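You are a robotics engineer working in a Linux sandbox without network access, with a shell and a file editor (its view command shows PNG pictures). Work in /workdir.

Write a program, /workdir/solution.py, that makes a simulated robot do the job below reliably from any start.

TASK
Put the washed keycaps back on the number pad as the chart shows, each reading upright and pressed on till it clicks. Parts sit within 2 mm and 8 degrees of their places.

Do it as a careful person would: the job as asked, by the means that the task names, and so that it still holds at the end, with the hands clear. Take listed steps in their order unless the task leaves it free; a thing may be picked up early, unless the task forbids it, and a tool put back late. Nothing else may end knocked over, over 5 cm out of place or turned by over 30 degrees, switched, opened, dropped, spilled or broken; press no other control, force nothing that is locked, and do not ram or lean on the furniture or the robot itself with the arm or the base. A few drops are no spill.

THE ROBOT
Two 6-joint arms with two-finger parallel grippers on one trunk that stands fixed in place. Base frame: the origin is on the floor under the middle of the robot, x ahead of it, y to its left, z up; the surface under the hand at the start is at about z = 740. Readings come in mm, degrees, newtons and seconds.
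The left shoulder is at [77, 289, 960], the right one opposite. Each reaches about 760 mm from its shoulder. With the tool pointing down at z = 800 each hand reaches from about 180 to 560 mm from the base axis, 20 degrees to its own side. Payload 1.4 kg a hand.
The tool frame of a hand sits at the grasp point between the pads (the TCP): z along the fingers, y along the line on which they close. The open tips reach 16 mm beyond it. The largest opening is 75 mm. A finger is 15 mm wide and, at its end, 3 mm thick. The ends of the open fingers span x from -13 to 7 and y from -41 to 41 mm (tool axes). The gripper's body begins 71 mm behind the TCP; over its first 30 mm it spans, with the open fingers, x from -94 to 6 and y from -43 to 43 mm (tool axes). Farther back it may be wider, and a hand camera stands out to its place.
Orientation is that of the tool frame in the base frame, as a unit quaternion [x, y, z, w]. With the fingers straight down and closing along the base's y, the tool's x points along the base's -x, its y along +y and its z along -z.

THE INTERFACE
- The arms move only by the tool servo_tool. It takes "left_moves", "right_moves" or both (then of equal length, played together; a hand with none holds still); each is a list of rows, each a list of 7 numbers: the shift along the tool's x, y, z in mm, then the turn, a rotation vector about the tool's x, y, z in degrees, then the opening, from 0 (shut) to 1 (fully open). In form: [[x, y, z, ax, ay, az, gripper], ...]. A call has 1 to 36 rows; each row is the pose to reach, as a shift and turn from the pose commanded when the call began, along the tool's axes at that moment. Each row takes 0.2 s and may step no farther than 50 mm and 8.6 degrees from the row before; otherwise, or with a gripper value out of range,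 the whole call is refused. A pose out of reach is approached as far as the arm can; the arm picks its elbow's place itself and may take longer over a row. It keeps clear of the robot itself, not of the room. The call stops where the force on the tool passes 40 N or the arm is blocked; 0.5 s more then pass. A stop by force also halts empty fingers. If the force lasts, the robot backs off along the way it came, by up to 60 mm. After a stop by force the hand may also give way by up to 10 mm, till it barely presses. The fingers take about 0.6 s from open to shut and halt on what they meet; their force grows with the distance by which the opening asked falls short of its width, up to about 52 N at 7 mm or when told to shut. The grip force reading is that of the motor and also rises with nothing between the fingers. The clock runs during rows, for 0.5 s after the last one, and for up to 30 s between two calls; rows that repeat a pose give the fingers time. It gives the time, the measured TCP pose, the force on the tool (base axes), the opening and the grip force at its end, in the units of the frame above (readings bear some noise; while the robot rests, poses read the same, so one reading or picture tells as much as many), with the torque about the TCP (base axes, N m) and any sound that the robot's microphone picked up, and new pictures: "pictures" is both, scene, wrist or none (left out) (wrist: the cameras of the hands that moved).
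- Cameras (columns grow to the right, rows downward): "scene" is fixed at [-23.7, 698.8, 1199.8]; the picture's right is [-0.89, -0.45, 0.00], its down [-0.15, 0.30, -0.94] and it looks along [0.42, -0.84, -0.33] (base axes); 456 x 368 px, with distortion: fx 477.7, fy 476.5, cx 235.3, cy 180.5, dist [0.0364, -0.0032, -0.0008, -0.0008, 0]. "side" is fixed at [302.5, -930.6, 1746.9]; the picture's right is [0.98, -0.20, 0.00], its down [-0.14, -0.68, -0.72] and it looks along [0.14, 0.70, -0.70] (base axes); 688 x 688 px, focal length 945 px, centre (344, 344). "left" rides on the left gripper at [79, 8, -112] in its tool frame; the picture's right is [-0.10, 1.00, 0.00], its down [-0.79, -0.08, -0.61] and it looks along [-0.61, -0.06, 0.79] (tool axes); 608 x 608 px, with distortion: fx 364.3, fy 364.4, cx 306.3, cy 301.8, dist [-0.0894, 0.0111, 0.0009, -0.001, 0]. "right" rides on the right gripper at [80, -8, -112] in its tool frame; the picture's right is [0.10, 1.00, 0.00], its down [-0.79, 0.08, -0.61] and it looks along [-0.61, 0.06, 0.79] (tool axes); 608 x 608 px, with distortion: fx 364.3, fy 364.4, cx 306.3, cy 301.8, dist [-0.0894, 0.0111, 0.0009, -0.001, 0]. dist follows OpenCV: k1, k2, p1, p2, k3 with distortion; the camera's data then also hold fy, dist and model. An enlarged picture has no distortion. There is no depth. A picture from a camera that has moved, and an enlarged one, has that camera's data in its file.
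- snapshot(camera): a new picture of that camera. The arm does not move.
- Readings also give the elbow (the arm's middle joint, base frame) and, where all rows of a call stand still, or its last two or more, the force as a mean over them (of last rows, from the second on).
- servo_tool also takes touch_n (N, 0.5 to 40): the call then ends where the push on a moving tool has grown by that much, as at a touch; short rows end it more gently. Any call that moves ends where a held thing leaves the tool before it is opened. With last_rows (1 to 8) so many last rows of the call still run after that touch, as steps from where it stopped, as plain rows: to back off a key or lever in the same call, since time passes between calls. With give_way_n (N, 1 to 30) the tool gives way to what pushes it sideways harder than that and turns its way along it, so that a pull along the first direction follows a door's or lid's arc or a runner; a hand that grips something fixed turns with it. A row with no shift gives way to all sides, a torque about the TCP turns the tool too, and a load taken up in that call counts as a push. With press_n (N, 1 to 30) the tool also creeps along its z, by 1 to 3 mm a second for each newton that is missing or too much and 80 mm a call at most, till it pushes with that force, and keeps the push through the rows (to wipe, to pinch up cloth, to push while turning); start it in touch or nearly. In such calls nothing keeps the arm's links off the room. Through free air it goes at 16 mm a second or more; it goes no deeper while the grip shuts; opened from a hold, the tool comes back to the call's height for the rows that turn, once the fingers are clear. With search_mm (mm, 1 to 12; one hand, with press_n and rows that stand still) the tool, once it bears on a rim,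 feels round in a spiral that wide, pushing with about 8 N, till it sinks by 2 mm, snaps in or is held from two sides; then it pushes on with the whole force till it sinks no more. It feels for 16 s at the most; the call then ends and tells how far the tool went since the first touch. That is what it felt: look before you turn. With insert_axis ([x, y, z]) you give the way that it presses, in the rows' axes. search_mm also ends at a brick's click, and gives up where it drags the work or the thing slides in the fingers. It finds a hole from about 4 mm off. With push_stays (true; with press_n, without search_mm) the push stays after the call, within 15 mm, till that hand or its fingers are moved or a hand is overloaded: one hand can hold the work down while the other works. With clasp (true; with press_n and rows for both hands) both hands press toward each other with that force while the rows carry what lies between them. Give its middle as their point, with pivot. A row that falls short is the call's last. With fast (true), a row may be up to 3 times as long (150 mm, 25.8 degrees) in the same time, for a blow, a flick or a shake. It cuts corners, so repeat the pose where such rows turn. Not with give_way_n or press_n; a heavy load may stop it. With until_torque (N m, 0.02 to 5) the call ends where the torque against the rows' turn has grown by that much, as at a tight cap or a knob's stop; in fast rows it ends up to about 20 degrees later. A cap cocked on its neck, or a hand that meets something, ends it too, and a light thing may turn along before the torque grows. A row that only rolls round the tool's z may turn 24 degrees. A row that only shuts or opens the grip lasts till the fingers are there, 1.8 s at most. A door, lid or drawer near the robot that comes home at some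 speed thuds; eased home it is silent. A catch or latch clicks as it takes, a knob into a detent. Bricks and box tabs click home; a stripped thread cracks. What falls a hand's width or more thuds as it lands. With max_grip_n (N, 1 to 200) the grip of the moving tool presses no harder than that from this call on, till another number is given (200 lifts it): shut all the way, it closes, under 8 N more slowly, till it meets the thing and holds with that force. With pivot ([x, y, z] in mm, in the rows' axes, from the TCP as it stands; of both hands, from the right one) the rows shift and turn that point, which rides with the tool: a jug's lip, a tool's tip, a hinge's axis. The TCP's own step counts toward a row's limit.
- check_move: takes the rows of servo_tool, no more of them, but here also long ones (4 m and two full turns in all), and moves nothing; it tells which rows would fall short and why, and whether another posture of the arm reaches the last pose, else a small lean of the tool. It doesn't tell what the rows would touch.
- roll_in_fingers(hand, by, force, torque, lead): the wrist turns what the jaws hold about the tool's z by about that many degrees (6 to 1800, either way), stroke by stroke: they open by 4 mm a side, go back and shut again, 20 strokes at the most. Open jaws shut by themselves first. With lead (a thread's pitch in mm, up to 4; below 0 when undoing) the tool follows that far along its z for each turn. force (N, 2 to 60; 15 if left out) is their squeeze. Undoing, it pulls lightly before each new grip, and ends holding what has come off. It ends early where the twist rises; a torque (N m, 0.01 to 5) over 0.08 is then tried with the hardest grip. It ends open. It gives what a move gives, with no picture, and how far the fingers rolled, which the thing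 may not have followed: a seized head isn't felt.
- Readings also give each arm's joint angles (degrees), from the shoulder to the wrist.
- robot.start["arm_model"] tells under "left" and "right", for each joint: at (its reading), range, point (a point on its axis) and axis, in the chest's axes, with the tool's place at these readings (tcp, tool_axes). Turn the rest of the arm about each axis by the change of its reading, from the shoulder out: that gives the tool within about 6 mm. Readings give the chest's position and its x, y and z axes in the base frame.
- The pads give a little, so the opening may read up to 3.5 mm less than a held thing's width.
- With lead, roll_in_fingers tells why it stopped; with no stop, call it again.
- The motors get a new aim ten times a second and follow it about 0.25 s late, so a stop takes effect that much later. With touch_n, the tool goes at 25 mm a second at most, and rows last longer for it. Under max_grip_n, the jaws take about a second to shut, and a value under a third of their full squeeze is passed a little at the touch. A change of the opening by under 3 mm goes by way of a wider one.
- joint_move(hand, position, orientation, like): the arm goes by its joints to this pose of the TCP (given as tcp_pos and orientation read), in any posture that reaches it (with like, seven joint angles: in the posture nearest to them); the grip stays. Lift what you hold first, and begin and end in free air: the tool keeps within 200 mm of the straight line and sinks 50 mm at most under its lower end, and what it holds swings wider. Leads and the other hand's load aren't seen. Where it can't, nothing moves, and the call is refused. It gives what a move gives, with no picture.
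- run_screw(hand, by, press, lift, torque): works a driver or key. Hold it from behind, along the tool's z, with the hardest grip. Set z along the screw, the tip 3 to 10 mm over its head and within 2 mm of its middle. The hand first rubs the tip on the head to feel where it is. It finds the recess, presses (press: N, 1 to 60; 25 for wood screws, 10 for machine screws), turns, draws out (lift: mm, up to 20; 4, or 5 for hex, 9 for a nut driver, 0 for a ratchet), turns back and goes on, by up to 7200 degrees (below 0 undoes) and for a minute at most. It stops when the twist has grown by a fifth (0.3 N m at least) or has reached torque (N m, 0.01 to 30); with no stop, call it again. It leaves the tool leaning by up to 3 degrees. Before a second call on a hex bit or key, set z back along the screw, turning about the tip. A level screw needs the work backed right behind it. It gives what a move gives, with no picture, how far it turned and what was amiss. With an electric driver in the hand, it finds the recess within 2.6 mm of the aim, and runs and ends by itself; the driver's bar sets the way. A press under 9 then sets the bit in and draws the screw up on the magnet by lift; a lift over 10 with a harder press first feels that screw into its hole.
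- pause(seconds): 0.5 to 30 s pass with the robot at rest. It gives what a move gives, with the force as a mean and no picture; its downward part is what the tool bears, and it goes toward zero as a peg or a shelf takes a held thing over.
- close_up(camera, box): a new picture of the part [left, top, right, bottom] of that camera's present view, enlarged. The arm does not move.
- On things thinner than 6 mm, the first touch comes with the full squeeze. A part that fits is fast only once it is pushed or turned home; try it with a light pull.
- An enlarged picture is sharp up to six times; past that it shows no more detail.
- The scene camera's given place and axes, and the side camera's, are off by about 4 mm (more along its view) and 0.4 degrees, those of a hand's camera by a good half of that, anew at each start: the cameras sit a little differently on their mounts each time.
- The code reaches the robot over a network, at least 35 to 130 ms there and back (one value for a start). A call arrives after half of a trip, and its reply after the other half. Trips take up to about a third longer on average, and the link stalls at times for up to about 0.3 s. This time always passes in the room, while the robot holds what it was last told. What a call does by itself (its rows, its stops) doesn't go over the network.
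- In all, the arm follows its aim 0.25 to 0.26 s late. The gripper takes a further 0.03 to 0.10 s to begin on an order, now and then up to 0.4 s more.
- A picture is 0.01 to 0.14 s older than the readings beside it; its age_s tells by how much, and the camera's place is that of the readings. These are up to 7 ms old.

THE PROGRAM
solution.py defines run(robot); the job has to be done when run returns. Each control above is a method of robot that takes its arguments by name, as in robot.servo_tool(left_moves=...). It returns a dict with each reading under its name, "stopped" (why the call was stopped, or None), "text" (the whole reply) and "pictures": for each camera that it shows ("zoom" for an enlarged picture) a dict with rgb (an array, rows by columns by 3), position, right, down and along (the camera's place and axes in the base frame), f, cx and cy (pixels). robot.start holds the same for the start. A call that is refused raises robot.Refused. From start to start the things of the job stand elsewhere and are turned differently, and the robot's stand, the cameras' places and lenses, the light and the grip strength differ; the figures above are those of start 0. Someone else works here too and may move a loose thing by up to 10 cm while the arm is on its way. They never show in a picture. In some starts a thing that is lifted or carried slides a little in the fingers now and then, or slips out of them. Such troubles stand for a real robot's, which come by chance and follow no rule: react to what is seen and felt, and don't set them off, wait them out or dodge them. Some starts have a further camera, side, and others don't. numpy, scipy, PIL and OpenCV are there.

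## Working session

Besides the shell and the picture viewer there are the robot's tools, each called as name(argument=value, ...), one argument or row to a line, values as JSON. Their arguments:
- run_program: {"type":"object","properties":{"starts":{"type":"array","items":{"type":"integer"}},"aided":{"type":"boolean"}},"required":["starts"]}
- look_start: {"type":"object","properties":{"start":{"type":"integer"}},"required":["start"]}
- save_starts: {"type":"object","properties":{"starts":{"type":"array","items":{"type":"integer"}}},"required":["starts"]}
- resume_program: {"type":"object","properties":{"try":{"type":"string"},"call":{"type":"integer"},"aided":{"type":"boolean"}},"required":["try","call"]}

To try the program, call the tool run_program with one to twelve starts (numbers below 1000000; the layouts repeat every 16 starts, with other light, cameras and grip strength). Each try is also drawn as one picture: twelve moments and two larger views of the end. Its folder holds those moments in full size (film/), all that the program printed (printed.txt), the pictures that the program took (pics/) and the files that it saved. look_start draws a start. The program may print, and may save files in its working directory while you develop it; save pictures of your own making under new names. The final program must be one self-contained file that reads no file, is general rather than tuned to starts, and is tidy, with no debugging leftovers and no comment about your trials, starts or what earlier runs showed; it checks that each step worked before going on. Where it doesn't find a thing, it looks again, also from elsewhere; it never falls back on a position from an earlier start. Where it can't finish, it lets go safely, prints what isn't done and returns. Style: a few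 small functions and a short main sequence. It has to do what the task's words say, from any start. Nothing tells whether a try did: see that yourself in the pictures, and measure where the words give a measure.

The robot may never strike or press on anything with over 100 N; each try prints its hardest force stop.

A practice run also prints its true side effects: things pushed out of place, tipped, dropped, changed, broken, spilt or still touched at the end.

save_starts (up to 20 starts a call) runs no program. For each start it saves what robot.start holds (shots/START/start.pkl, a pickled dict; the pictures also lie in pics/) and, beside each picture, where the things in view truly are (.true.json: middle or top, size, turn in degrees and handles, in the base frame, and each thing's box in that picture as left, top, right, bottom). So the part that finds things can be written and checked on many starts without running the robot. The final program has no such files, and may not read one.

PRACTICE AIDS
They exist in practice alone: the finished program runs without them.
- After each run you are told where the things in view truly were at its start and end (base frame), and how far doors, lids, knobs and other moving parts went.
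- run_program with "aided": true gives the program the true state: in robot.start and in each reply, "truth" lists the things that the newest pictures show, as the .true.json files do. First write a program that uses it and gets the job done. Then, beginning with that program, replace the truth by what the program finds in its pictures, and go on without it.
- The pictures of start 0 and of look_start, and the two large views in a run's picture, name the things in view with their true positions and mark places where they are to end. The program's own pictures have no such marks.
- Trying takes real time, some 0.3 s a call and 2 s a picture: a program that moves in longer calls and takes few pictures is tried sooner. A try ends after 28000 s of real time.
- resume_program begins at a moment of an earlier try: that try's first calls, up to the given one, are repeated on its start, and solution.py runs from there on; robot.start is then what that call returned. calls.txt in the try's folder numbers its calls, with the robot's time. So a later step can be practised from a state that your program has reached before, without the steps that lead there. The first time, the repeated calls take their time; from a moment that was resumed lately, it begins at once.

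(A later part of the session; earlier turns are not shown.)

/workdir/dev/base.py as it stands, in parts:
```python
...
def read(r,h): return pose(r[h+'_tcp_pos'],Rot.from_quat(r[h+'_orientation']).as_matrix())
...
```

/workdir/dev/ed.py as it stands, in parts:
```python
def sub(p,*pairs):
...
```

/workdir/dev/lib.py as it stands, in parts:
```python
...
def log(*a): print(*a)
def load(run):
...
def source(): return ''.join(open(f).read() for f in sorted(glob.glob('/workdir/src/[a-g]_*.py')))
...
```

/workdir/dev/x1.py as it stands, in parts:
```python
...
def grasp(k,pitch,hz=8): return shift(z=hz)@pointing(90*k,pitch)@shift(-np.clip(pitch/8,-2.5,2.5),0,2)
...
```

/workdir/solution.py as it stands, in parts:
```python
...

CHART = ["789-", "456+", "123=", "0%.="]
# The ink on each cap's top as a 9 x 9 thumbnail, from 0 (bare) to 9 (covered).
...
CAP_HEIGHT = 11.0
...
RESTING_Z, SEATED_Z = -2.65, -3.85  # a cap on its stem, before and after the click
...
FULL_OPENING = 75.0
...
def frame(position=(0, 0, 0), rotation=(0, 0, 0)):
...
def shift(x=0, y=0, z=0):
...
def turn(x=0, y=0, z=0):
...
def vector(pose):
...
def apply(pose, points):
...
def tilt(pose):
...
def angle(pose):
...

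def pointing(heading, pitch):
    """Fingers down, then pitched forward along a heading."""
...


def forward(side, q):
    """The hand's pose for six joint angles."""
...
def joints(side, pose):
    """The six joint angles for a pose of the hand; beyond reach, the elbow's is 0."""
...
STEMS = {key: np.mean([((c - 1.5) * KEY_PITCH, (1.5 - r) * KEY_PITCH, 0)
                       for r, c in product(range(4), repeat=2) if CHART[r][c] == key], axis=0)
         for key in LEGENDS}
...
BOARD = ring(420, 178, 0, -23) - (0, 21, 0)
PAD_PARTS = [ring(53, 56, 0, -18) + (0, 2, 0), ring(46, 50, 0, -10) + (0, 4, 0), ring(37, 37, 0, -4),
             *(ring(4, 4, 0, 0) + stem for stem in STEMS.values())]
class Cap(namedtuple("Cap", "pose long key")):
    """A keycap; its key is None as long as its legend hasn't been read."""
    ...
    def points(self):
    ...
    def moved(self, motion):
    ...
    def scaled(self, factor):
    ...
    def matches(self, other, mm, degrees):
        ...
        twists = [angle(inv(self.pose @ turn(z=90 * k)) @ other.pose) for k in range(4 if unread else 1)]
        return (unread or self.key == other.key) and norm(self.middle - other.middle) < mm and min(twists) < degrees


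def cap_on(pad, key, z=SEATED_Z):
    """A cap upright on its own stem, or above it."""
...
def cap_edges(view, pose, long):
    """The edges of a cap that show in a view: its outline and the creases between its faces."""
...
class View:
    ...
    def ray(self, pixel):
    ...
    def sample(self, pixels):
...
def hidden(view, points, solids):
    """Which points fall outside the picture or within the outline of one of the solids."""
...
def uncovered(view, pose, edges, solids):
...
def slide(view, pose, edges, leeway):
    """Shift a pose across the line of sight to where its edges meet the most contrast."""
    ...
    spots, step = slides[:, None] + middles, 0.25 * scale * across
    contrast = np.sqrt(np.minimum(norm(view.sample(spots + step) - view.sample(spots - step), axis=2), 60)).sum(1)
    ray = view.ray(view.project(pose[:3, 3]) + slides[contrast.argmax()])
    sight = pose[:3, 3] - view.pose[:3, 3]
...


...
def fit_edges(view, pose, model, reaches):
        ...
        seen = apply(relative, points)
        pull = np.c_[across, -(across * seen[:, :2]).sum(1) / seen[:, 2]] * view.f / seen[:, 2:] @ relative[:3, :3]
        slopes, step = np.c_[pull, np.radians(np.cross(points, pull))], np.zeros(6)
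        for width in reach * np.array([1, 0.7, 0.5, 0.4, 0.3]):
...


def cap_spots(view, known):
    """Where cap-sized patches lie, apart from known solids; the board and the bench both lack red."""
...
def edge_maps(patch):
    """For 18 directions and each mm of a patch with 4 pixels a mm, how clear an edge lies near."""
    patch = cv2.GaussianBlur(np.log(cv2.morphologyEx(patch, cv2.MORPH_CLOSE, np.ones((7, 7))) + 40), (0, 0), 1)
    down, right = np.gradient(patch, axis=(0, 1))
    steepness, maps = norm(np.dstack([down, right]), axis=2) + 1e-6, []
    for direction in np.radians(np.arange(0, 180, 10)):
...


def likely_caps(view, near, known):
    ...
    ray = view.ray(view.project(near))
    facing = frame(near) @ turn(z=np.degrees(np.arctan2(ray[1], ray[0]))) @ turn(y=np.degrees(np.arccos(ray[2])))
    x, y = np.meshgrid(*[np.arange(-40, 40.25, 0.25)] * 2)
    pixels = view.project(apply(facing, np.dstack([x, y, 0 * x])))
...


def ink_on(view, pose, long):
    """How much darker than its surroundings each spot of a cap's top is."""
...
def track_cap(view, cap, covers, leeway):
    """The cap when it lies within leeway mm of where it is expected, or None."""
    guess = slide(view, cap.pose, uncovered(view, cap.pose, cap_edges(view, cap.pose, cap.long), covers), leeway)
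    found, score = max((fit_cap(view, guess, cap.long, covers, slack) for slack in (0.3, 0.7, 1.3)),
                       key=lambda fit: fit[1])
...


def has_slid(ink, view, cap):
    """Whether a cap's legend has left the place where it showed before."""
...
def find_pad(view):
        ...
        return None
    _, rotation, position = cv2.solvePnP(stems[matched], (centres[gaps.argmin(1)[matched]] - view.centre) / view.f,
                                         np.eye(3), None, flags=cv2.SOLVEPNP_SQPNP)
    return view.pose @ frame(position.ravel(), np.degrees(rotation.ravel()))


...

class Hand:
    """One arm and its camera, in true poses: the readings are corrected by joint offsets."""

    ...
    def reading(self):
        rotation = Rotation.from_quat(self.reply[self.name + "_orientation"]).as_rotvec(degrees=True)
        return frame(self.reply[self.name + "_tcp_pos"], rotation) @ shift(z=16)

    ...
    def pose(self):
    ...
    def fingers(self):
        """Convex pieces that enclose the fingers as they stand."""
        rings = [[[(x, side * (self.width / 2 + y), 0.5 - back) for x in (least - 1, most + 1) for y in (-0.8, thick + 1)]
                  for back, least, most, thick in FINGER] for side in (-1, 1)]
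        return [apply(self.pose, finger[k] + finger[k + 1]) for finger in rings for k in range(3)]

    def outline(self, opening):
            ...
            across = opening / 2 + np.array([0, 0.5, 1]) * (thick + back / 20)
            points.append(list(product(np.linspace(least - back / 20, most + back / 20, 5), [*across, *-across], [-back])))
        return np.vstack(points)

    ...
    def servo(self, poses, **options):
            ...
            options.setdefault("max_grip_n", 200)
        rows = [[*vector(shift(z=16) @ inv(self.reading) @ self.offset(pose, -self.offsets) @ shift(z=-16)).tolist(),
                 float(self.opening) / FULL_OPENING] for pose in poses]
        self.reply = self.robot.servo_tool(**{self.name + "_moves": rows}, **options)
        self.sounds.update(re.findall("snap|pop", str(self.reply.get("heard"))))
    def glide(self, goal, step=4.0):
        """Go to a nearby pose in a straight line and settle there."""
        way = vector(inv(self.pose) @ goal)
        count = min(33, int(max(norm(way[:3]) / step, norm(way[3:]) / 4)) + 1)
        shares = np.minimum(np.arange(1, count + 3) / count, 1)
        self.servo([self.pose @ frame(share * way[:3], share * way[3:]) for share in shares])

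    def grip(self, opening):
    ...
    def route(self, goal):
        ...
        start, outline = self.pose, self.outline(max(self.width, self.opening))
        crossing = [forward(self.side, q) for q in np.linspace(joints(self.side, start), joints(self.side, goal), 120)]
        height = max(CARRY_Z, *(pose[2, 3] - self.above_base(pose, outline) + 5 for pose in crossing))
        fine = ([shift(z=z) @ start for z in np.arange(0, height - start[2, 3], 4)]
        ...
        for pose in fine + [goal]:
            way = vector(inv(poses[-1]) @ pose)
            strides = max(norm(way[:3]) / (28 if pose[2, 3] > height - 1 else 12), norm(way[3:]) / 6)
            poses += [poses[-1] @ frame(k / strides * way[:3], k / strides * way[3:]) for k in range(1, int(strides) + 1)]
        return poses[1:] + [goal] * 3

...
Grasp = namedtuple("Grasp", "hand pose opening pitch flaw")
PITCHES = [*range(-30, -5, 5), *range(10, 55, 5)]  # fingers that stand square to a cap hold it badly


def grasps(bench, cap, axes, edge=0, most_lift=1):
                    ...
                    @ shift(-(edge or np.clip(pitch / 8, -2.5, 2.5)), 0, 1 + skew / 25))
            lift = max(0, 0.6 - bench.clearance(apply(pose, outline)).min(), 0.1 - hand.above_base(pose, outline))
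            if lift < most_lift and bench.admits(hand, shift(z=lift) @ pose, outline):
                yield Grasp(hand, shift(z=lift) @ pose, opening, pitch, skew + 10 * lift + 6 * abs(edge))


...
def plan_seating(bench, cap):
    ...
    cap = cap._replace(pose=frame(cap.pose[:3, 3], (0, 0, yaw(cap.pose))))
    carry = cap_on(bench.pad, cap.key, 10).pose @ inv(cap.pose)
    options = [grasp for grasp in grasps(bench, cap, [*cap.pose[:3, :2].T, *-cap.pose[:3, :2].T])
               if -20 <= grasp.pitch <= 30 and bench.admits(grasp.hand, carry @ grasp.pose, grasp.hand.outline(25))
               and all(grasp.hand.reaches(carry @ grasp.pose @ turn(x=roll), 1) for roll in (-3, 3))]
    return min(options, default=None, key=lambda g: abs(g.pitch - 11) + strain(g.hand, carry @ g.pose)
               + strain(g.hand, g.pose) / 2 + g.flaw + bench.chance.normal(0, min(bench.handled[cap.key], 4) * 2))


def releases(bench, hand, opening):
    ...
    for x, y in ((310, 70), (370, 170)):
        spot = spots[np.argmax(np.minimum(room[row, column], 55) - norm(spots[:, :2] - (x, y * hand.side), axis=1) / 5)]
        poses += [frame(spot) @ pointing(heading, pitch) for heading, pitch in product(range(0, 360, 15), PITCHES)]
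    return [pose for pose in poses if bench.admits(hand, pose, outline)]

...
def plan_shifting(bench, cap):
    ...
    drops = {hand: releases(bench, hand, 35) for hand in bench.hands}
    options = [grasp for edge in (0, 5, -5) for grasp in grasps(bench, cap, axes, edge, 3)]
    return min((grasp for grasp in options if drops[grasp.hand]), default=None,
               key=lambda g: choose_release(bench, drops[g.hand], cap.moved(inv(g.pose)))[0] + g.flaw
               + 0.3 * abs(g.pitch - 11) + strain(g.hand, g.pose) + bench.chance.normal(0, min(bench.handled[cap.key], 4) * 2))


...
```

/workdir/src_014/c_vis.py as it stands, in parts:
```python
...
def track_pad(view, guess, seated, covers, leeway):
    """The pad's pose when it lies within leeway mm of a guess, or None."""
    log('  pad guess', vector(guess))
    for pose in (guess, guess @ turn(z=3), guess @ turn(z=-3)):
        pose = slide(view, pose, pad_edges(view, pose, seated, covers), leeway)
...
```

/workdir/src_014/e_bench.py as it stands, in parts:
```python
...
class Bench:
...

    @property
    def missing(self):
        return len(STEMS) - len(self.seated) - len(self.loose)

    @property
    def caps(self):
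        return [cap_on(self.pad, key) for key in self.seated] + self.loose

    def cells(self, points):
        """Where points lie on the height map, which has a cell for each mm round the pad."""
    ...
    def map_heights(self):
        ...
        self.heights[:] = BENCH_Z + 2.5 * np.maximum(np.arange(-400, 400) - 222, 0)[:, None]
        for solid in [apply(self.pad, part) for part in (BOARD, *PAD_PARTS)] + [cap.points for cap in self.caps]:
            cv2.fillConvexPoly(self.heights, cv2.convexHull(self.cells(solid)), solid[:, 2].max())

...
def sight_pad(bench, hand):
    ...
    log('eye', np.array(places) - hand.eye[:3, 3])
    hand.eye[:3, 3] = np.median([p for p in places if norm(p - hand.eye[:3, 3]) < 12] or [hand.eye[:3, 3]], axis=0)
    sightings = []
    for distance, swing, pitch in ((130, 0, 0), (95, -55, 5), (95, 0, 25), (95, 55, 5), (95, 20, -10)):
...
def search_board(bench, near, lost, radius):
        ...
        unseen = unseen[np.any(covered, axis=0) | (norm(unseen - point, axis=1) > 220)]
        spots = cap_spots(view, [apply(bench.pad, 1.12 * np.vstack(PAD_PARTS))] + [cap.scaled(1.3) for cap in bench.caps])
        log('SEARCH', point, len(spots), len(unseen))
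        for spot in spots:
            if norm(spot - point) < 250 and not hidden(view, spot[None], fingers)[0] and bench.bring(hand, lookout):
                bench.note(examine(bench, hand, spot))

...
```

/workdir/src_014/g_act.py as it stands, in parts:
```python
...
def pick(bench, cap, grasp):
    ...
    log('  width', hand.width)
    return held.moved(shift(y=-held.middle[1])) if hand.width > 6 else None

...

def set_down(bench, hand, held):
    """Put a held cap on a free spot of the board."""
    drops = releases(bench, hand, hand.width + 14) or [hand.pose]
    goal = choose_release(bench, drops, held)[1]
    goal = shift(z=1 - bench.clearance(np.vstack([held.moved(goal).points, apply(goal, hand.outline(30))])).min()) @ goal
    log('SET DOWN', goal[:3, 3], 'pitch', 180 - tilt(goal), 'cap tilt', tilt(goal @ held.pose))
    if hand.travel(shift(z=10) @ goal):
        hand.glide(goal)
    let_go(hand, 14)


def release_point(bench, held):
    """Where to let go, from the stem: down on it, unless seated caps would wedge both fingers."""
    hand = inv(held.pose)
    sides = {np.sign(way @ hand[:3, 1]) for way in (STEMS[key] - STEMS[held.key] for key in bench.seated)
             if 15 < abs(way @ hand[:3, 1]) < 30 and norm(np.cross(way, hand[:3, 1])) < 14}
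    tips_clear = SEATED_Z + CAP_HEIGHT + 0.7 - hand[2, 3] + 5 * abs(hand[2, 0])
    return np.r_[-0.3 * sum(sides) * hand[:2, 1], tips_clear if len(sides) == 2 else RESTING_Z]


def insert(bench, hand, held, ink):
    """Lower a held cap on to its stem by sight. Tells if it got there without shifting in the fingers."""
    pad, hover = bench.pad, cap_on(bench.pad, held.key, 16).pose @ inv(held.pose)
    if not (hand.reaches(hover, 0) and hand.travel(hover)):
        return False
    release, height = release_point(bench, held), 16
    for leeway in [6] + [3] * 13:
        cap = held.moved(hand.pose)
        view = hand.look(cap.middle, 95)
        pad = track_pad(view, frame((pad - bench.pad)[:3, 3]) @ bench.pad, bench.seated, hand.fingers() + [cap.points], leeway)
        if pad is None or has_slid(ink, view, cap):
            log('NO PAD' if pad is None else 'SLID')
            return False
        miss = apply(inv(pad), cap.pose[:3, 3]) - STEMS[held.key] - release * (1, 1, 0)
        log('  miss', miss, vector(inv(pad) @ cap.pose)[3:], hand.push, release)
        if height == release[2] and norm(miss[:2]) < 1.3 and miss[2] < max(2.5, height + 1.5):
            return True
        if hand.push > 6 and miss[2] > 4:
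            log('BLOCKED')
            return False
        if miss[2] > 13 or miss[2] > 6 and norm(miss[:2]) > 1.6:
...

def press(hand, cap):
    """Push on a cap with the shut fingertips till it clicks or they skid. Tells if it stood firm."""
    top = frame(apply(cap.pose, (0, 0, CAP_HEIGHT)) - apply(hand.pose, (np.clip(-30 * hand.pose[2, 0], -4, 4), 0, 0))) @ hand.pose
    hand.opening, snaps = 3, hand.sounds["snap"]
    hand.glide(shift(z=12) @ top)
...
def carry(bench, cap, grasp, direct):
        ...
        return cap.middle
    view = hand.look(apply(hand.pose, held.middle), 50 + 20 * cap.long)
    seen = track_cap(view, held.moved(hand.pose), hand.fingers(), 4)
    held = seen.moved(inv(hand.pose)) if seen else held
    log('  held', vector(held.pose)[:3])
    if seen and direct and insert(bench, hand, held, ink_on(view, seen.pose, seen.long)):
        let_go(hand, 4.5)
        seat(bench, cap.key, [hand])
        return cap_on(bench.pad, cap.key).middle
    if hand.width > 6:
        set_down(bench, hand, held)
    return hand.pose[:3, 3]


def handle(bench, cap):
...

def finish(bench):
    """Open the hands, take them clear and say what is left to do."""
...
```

```bash
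cd /workdir/dev && python - <<'E'
from ed import sub
sub('b_',('''        return (unread or self.key == other.key) and norm(self.middle - other.middle) < mm and min(twists) < degrees
''','''        close = norm(self.middle - other.middle) < mm and min(twists) < degrees
        return close and (unread or self.key == other.key)
'''),
('''def pointing(heading, pitch):''','''def between(start, goal, share):
    way = vector(inv(start) @ goal) * share
    return start @ frame(way[:3], way[3:])


def strides(start, goal, mm, degrees):
    """How many steps of this size lie between two poses."""
    return max(norm((goal - start)[:3, 3]) / mm, angle(inv(start) @ goal) / degrees)


def pointing(heading, pitch):'''))
sub('c_',('''    contrast = np.sqrt(np.minimum(norm(view.sample(spots + step) - view.sample(spots - step), axis=2), 60)).sum(1)
''','''    differences = norm(view.sample(spots + step) - view.sample(spots - step), axis=2)
    contrast = np.sqrt(np.minimum(differences, 60)).sum(1)
'''),
('''        pull = np.c_[across, -(across * seen[:, :2]).sum(1) / seen[:, 2]] * view.f / seen[:, 2:] @ relative[:3, :3]
''','''        pull = np.c_[across, -(across * seen[:, :2]).sum(1) / seen[:, 2]] @ relative[:3, :3]
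        pull *= view.f / seen[:, 2:]
'''),
('''    patch = cv2.GaussianBlur(np.log(cv2.morphologyEx(patch, cv2.MORPH_CLOSE, np.ones((7, 7))) + 40), (0, 0), 1)
    down, right = np.gradient(patch, axis=(0, 1))
''','''    inkless = cv2.morphologyEx(patch, cv2.MORPH_CLOSE, np.ones((7, 7)))
    down, right = np.gradient(cv2.GaussianBlur(np.log(inkless + 40), (0, 0), 1), axis=(0, 1))
'''),
('''    facing = frame(near) @ turn(z=np.degrees(np.arctan2(ray[1], ray[0]))) @ turn(y=np.degrees(np.arccos(ray[2])))
''','''    azimuth, slope = np.degrees([np.arctan2(ray[1], ray[0]), np.arccos(ray[2])])
    facing = frame(near) @ turn(z=azimuth) @ turn(y=slope)
'''),
('''    guess = slide(view, cap.pose, uncovered(view, cap.pose, cap_edges(view, cap.pose, cap.long), covers), leeway)
''','''    edges = uncovered(view, cap.pose, cap_edges(view, cap.pose, cap.long), covers)
    guess = slide(view, cap.pose, edges, leeway)
'''),
('''    _, rotation, position = cv2.solvePnP(stems[matched], (centres[gaps.argmin(1)[matched]] - view.centre) / view.f,
                                         np.eye(3), None, flags=cv2.SOLVEPNP_SQPNP)
''','''    rays = (centres[gaps.argmin(1)[matched]] - view.centre) / view.f
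    _, rotation, position = cv2.solvePnP(stems[matched], rays, np.eye(3), None, flags=cv2.SOLVEPNP_SQPNP)
'''),
('''    log('  pad guess', vector(guess))
''',''))
sub('d_',('''        rings = [[[(x, side * (self.width / 2 + y), 0.5 - back) for x in (least - 1, most + 1) for y in (-0.8, thick + 1)]
''','''        rings = [[[(x, side * (self.width / 2 + y), 0.5 - back)
                   for x in (least - 1, most + 1) for y in (-0.8, thick + 1)]
'''),
('''            points.append(list(product(np.linspace(least - back / 20, most + back / 20, 5), [*across, *-across], [-back])))
''','''            along = np.linspace(least - back / 20, most + back / 20, 5)
            points.append(list(product(along, [*across, *-across], [-back])))
'''),
('''        rows = [[*vector(shift(z=16) @ inv(self.reading) @ self.offset(pose, -self.offsets) @ shift(z=-16)).tolist(),
                 float(self.opening) / FULL_OPENING] for pose in poses]
''','''        moves = [TIPS @ inv(self.reading) @ self.offset(pose, -self.offsets) @ inv(TIPS) for pose in poses]
        rows = [[*vector(move).tolist(), float(self.opening) / FULL_OPENING] for move in moves]
'''),
('rotation) @ shift(z=16)','rotation) @ TIPS'),
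('''class Hand:''','''TIPS = shift(z=16)  # the fingertips in the tool frame


class Hand:'''),
('''        way = vector(inv(self.pose) @ goal)
        count = min(33, int(max(norm(way[:3]) / step, norm(way[3:]) / 4)) + 1)
        shares = np.minimum(np.arange(1, count + 3) / count, 1)
        self.servo([self.pose @ frame(share * way[:3], share * way[3:]) for share in shares])
''','''        count = min(33, int(strides(self.pose, goal, step, 4)) + 1)
        self.servo([between(self.pose, goal, k / count) for k in range(1, count)] + [goal] * 3)
'''),
('''        crossing = [forward(self.side, q) for q in np.linspace(joints(self.side, start), joints(self.side, goal), 120)]
''','''        ends = joints(self.side, start), joints(self.side, goal)
        crossing = [forward(self.side, q) for q in np.linspace(*ends, 120)]
'''),
('''            way = vector(inv(poses[-1]) @ pose)
            strides = max(norm(way[:3]) / (28 if pose[2, 3] > height - 1 else 12), norm(way[3:]) / 6)
            poses += [poses[-1] @ frame(k / strides * way[:3], k / strides * way[3:]) for k in range(1, int(strides) + 1)]
''','''            count = strides(poses[-1], pose, 28 if pose[2, 3] > height - 1 else 12, 6)
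            poses += [between(poses[-1], pose, k / count) for k in range(1, int(count) + 1)]
'''),
('''    @property
    def push(self):''','''    @property
    def holds(self):
        return self.opening == 0 and self.width > 6

    @property
    def push(self):'''))
sub('e_',('''        for solid in [apply(self.pad, part) for part in (BOARD, *PAD_PARTS)] + [cap.points for cap in self.caps]:
''','''        fixed = [apply(self.pad, part) for part in (BOARD, *PAD_PARTS)]
        for solid in fixed + [cap.points for cap in self.caps]:
'''),
('''    hand.eye[:3, 3] = np.median([p for p in places if norm(p - hand.eye[:3, 3]) < 12] or [hand.eye[:3, 3]], axis=0)
''','''    if places := [place for place in places if norm(place - hand.eye[:3, 3]) < 12]:
        hand.eye[:3, 3] = np.median(places, axis=0)
'''),
('''        spots = cap_spots(view, [apply(bench.pad, 1.12 * np.vstack(PAD_PARTS))] + [cap.scaled(1.3) for cap in bench.caps])
        log('SEARCH', point, len(spots), len(unseen))
        for spot in spots:
            if norm(spot - point) < 250 and not hidden(view, spot[None], fingers)[0] and bench.bring(hand, lookout):
''','''        known = [apply(bench.pad, 1.12 * np.vstack(PAD_PARTS))] + [cap.scaled(1.3) for cap in bench.caps]
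        log('SEARCH', point, len(unseen))
        for spot in cap_spots(view, known):
            in_sight = norm(spot - point) < 250 and not hidden(view, spot[None], fingers)[0]
            if in_sight and bench.bring(hand, lookout):
'''),
('''    def cells(self, points):''','''    def whim(self, cap):
        """A random cost that grows with the tries on a cap, so that a failed plan isn't just repeated."""
        return self.chance.normal(0, 2 * min(self.handled[cap.key], 4))

    def cells(self, points):'''))
sub('f_',('''            lift = max(0, 0.6 - bench.clearance(apply(pose, outline)).min(), 0.1 - hand.above_base(pose, outline))
''','''            headroom = hand.above_base(pose, outline)
            lift = max(0, 0.6 - bench.clearance(apply(pose, outline)).min(), 0.1 - headroom)
'''),
('''                yield Grasp(hand, shift(z=lift) @ pose, opening, pitch, skew + 10 * lift + 6 * abs(edge))
''','''                flaw = skew + 10 * lift + 6 * abs(edge) + max(0, 15 - headroom)
                yield Grasp(hand, shift(z=lift) @ pose, opening, pitch, flaw)
'''),
('''    carry = cap_on(bench.pad, cap.key, 10).pose @ inv(cap.pose)
    options = [grasp for grasp in grasps(bench, cap, [*cap.pose[:3, :2].T, *-cap.pose[:3, :2].T])
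               if -20 <= grasp.pitch <= 30 and bench.admits(grasp.hand, carry @ grasp.pose, grasp.hand.outline(25))
               and all(grasp.hand.reaches(carry @ grasp.pose @ turn(x=roll), 1) for roll in (-3, 3))]
    return min(options, default=None, key=lambda g: abs(g.pitch - 11) + strain(g.hand, carry @ g.pose)
               + strain(g.hand, g.pose) / 2 + g.flaw + bench.chance.normal(0, min(bench.handled[cap.key], 4) * 2))
''','''    motion = cap_on(bench.pad, cap.key, 10).pose @ inv(cap.pose)

    def arrives(grasp):
        hand, end = grasp.hand, motion @ grasp.pose
        return (-20 <= grasp.pitch <= 30 and bench.admits(hand, end, hand.outline(25))
                and all(hand.reaches(end @ turn(x=roll), 1) for roll in (-3, 3)))

    def cost(grasp):
        effort = strain(grasp.hand, grasp.pose) / 2 + strain(grasp.hand, motion @ grasp.pose)
        return effort + abs(grasp.pitch - BEST_PITCH) + grasp.flaw + bench.whim(cap)

    options = grasps(bench, cap, [*cap.pose[:3, :2].T, *-cap.pose[:3, :2].T])
    return min(filter(arrives, options), key=cost, default=None)
'''),
('''hold it badly
''','''hold it badly
BEST_PITCH = 11
'''),
('''        spot = spots[np.argmax(np.minimum(room[row, column], 55) - norm(spots[:, :2] - (x, y * hand.side), axis=1) / 5)]
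        poses += [frame(spot) @ pointing(heading, pitch) for heading, pitch in product(range(0, 360, 15), PITCHES)]
''','''        merits = np.minimum(room[row, column], 55) - norm(spots[:, :2] - (x, y * hand.side), axis=1) / 5
        poses += [frame(spots[merits.argmax()]) @ pointing(heading, pitch)
                  for heading, pitch in product(range(0, 360, 15), PITCHES)]
'''),
('''    options = [grasp for edge in (0, 5, -5) for grasp in grasps(bench, cap, axes, edge, 3)]
    return min((grasp for grasp in options if drops[grasp.hand]), default=None,
               key=lambda g: choose_release(bench, drops[g.hand], cap.moved(inv(g.pose)))[0] + g.flaw
               + 0.3 * abs(g.pitch - 11) + strain(g.hand, g.pose) + bench.chance.normal(0, min(bench.handled[cap.key], 4) * 2))
''','''
    def cost(grasp):
        outcome = choose_release(bench, drops[grasp.hand], cap.moved(inv(grasp.pose)))[0]
        effort = strain(grasp.hand, grasp.pose) + 0.3 * abs(grasp.pitch - BEST_PITCH)
        return outcome + effort + grasp.flaw + bench.whim(cap)

    options = [grasp for edge in (0, 5, -5) for grasp in grasps(bench, cap, axes, edge, 3)]
    return min((grasp for grasp in options if drops[grasp.hand]), key=cost, default=None)
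'''))
s=open('../src/g_act.py').read()
a,b=s.index('def set_down'),s.index('def press')
s=s[:a]+'''def set_down(bench, hand, held):
    """Put a held cap on a free spot of the board."""
    goal = choose_release(bench, releases(bench, hand, hand.width + 14) or [hand.pose], held)[1]
    shape = apply(goal, np.vstack([held.points, hand.outline(30)]))
    goal = shift(z=1 - bench.clearance(shape).min()) @ goal
    log('SET DOWN', goal[:3, 3], 'pitch', 180 - tilt(goal), 'cap tilt', tilt(goal @ held.pose))
    if hand.travel(shift(z=10) @ goal):
        hand.glide(goal)
    let_go(hand, 14)


def way_in(bench, held):
    """How far beside its stem to aim a held cap, at what height to line it up and at which to let go.

    It keeps a little off a neighbour on a finger's side; between two it is let go before the fingers wedge.
    """
    hand = inv(held.pose)
    sides = {np.sign(way @ hand[:3, 1]) for way in (STEMS[key] - STEMS[held.key] for key in bench.seated)
             if 15 < abs(way @ hand[:3, 1]) < 30 and norm(np.cross(way, hand[:3, 1])) < 14}
    tips_clear = SEATED_Z + CAP_HEIGHT + 0.7 - hand[2, 3] + 5 * abs(hand[2, 0])
    lining = max(3, tips_clear + 0.7) if sides else 3
    return -0.3 * sum(sides) * hand[:2, 1], lining, tips_clear if len(sides) == 2 else RESTING_Z


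def insert(bench, hand, held, ink):
    """Lower a held cap on to its stem by sight. Tells if it got there without shifting in the fingers."""
    pad, height = bench.pad, 16
    hover = cap_on(pad, held.key, height).pose @ inv(held.pose)
    if not (hand.reaches(hover, 0) and hand.travel(hover)):
        return False
    aim, lining, release = way_in(bench, held)
    for leeway in [6] + [3] * 13:
        cap, guess = held.moved(hand.pose), frame((pad - bench.pad)[:3, 3]) @ bench.pad
        view = hand.look(cap.middle, 95)
        pad = track_pad(view, guess, bench.seated, hand.fingers() + [cap.points], leeway)
        if pad is None or has_slid(ink, view, cap):
            log('NO PAD' if pad is None else 'SLID')
            return False
        place = apply(inv(pad), cap.pose[:3, 3]) - STEMS[held.key]
        miss, above = place[:2] - aim, place[2]
        log('  miss', np.r_[miss, above], vector(inv(pad) @ cap.pose)[3:], hand.push, np.r_[aim, release])
        if height == release and norm(miss) < 1.3 and above < max(2.5, release + 1.5):
            return True
        if hand.push > 6 and above > 4:
            log('BLOCKED')
            return False
        if above > 13 or above > lining + 3 and norm(miss) > 1.6:
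            height = 10
        else:
            height = release if above < lining + 3 and norm(miss) < 0.9 else lining
        goal = cap_on(pad @ shift(*aim + 0.4 * miss * (above < 13)), held.key, height)
        hand.glide(goal.pose @ inv(held.pose), 2.5)
    return False


'''+s[b:]
open('../src/g_act.py','w').write(s)
sub('g_',('''    top = frame(apply(cap.pose, (0, 0, CAP_HEIGHT)) - apply(hand.pose, (np.clip(-30 * hand.pose[2, 0], -4, 4), 0, 0))) @ hand.pose
''','''    lowest = apply(hand.pose, (np.clip(-30 * hand.pose[2, 0], -4, 4), 0, 0))
    top = frame(apply(cap.pose, (0, 0, CAP_HEIGHT)) - lowest) @ hand.pose
'''),
('if hand.width > 6 else None','if hand.holds else None'),
('''    view = hand.look(apply(hand.pose, held.middle), 50 + 20 * cap.long)
    seen = track_cap(view, held.moved(hand.pose), hand.fingers(), 4)
    held = seen.moved(inv(hand.pose)) if seen else held
    log('  held', vector(held.pose)[:3])
    if seen and direct and insert(bench, hand, held, ink_on(view, seen.pose, seen.long)):
        let_go(hand, 4.5)
        seat(bench, cap.key, [hand])
        return cap_on(bench.pad, cap.key).middle
    if hand.width > 6:
        set_down(bench, hand, held)
''','''    try:
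        view = hand.look(apply(hand.pose, held.middle), 50 + 20 * cap.long)
        seen = track_cap(view, held.moved(hand.pose), hand.fingers(), 4)
        held = seen.moved(inv(hand.pose)) if seen else held
        log('  held', vector(held.pose)[:3])
        if seen and direct and insert(bench, hand, held, ink_on(view, seen.pose, seen.long)):
            let_go(hand, 4.5)
            seat(bench, cap.key, [hand])
            return cap_on(bench.pad, cap.key).middle
    finally:
        if hand.holds:
            set_down(bench, hand, held)
'''))
s=open('../src/g_act.py').read()
a=s.index('def finish')
s=s[:a]+'''def place_caps(bench):
    """Work through the loose caps, looking again for each that ends up anywhere but on its stem."""
    while cap := next_cap(bench):
        lost = bench.missing
        near = handle(bench, cap)
        mend(bench, near)
        search(bench, near, lost)


def finish(bench):
    """Open the hands, take them clear and say what is left to do."""
    for hand in bench.hands:
        hand.opening = FULL_OPENING
        hand.park()
    left = " ".join(key for key in STEMS if key not in bench.seated).replace("=", "Enter")
    print("Not pressed on: " + left if left else "All keycaps are pressed on.")


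def run(robot):
    bench = Bench(robot)
    try:
        if any(locate_pad(bench) and calibrate(bench) for _ in range(2)):
            for _ in range(3):
                survey(bench)
                place_caps(bench)
        else:
            print("The number pad wasn't found.")
    except robot.Refused as refusal:
        print("A move was refused:", refusal)
    finish(bench)
'''
open('../src/g_act.py','w').write(s)
s=open('../src/e_bench.py').read().rstrip('\n')+'''


def survey(bench):
    """Look everywhere for the caps that are missing, twice over."""
    for look in (search_board, search_board, search_pad, search_pad):
        look(bench, bench.pad[:3, 3], 0, 900)


'''
open('../src/e_bench.py','w').write(s)
sub('a_',('CHART = ["789-", "456+", "123=", "0%.="]','CHART = ["789-", "456+", "123=", "0%.="]  # from the back row to the front; = is Enter'))
E
cd .. && ./build.sh final && awk 'length>110 {print FNR": "$0}' solution.py
cat > dev/cover.py <<'E'
from lib import *
import types
exec(source())
b=Bench(types.SimpleNamespace(start=pickle.load(open('/workdir/shots/0/start.pkl','rb'))))
rng=np.random.default_rng(0)
for pos,yw in eval(sys.argv[1]):
    b.pad=frame((*pos,771),(0,0,yw)); b.map_heights(); print('pad',pos,yw)
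    for y in (190,140,60,-60,-140,-195):
        row=''
        for x in (-270,-180,-90,0,90,180,270):
            if abs(x)<70 and abs(y)<75: row+=' .    '; continue
            cap=Cap(b.pad@frame((x,y,-31 if y>166 else -23),(0,0,rng.uniform(0,360))),False,rng.choice(list('7-0.')))
            g=plan_seating(b,cap)
            if g: row+=f' D{g.pitch:<4}'; continue
            g=plan_shifting(b,cap)
            if not g: row+=' NONE '; continue
            held=cap.moved(inv(g.pose));c2=held.moved(choose_release(b,releases(b,g.hand,35),held)[1])
            row+=f" {'s' if plan_seating(b,c2) else 'X'}{g.pitch:<4}"
        print(f'{y:5}',row,flush=True)
E
cd dev; python cover.py "[((475,100),-90),((512,19),-45),((375,-100),-90)]" > c1.out & python cover.py "[((475,-100),-90),((400,60),-135),((550,0),-90)]"; wait; cat c1.out
```

```text
1117 solution.py
pad (475, -100) -90
  190  s45   s50   s50   s50   s45   s40   s40  
  140  D30   s40   s50   s45   s30   s30   D20  
   60  s15   s20   s30   .     D15   D10   D10  
  -60  D20   D15   D10   .     D10   D10   D10  
 -140  D25   D10   D10   D10   D10   D15   D10  
 -195  D30   D10   D10   D10   D-10  D10   D-10 
pad (400, 60) -135
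  190  NONE  s50   s45   D15   D10   D-10  s-10 
  140  s50   s50   s30   D10   D20   D20   D10  
   60  s45   D15   D10   .     D10   D10   D10  
  -60  D10   D10   D10   .     D10   D10   NONE 
 -140  D10   D10   D10   D10   D25   s-30  NONE 
 -195  D10   D10   D10   D10   s-25  NONE  NONE 
pad (550, 0) -90
  190  s50   NONE  NONE  NONE  NONE  NONE  s50  
  140  s50   s50   s50   NONE  s50   s50   s45  
   60  s30   s30   s35   .     D30   D30   D30  
  -60  D30   s10   D20   .     s10   D25   s10  
 -140  s10   s10   X10   D30   D25   D30   s10  
 -195  D25   D25   D30   D30   D30   D25   D25  
pad (475, 100) -90
  190  s50   D30   s45   s50   s50   s50   s50  
  140  D20   D25   s30   D30   s45   s35   s30  
   60  D10   s10   s15   .     D20   s20   s15  
  -60  D-10  D15   D10   .     D10   s10   D25  
 -140  D10   D10   D-10  D15   D15   D10   D25  
 -195  D10   D10   D10   D10   D10   D10   D15  
pad (512, 19) -45
  190  D25   D20   s20   s45   s50   NONE  NONE 
  140  D15   s10   s15   s40   s50   NONE  NONE 
   60  s10   D15   s10   .     s45   s50   NONE 
  -60  D15   D20   D20   .     D20   s30   D30  
 -140  D25   D30   D20   D15   s10   D30   D25  
 -195  s-30  D15   D15   D20   D20   D30   D20  
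pad (375, -100) -90
  190  D25   D30   s35   D25   D20   D25   D10  
  140  s10   D20   D25   s15   D10   D10   D10  
   60  s10   D15   D10   .     D10   D10   D10  
  -60  D15   D10   D10   .     D10   D10   D10  
 -140  D20   D25   D-10  D15   D20   D-10  D-10 
 -195  s-30  s-30  s-30  s-30  s-30  s-30  s-30 
```

```bash
cd /workdir && cat build.sh && wc -l src/* && cat dev/dbg.py
```

```text
#!/bin/bash
cd /workdir
if [ "$1" = final ]; then cat src/[a-g]_*.py | grep -v '^ *log(' > solution.py; else cat src/[a-g]_*.py dev/dbg.py $1 > solution.py; fi
python -c "import solution" && wc -l solution.py
   53 src/a_head.py
  151 src/b_geom.py
  288 src/c_vis.py
  134 src/d_hand.py
  199 src/e_bench.py
   84 src/f_plan.py
  228 src/g_act.py
 1137 total


import pickle
np.set_printoptions(precision=2, suppress=True, linewidth=200, legacy='1.25')
VIEWS = []; MOVES = []
CALLS = [0, 0]
BENCH = []; LIMIT = 1100
import time
T0 = time.time()
def log(*a):
    if a[0] != '  pad guess':
        with open('log.txt', 'a') as f: print(f'[{len(VIEWS)-1}/{CALLS[0]}]', *a, file=f)
_init = Bench.__init__
def init(self, robot): _init(self, robot); BENCH.append(self)
Bench.__init__ = init
_look = Hand.look
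def look(self, point, span):
    v = _look(self, point, span); CALLS[0] += 1; b = BENCH[0]
    VIEWS.append(dict(pose=v.pose.copy(), hand=self.pose, name=self.name, point=np.array(point), span=span, width=self.width, f=v.f, centre=v.centre, fingers=self.fingers(), reading=self.reading, pad=b.pad, seated=list(b.seated), loose=[tuple(c) for c in b.loose], call=CALLS[0], cal=[(h.offsets, h.eye.copy()) for h in b.hands]))
    return v
Hand.look = look
_tc = track_cap
def track_cap(view, cap, covers, leeway):
    r = _tc(view, cap, covers, leeway); VIEWS[-1]['cap'] = (tuple(cap), leeway, r and tuple(r)); return r
_tp = track_pad
def track_pad(view, guess, seated, covers, leeway):
    r = _tp(view, guess, seated, covers, leeway); VIEWS[-1]['track'] = (guess, covers, leeway, r); return r
_servo = Hand.servo
def servo(self, poses, **o):
    if CALLS[0] > LIMIT: raise SystemError('budget')
    before, t0 = self.reading, self.reply['time']
    _servo(self, poses, **o); CALLS[0] += 1
    MOVES.append(dict(side=self.side, before=before, goal=self.offset(poses[-1], -self.offsets), after=self.reading, n=len(poses), call=CALLS[0], time=self.reply['time'], push=self.push, view=len(VIEWS), q=self.reply[self.name + '_joint angles'], width=self.width, opening=self.opening))
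    extra = [l for l in self.reply['text'].split('\n') if not l.startswith(('left_', 'right_', 'time', 'chest')) and 'joints allow' not in l]
    if extra: log('   reply:', extra, self.reply.get('heard'))
Hand.servo = servo
_run = run
def run(robot):
    try: _run(robot)
    except SystemError: print('BUDGET')
    finally: pickle.dump(VIEWS, open('views.pkl', 'wb')); pickle.dump(MOVES, open('moves.pkl', 'wb'))
```

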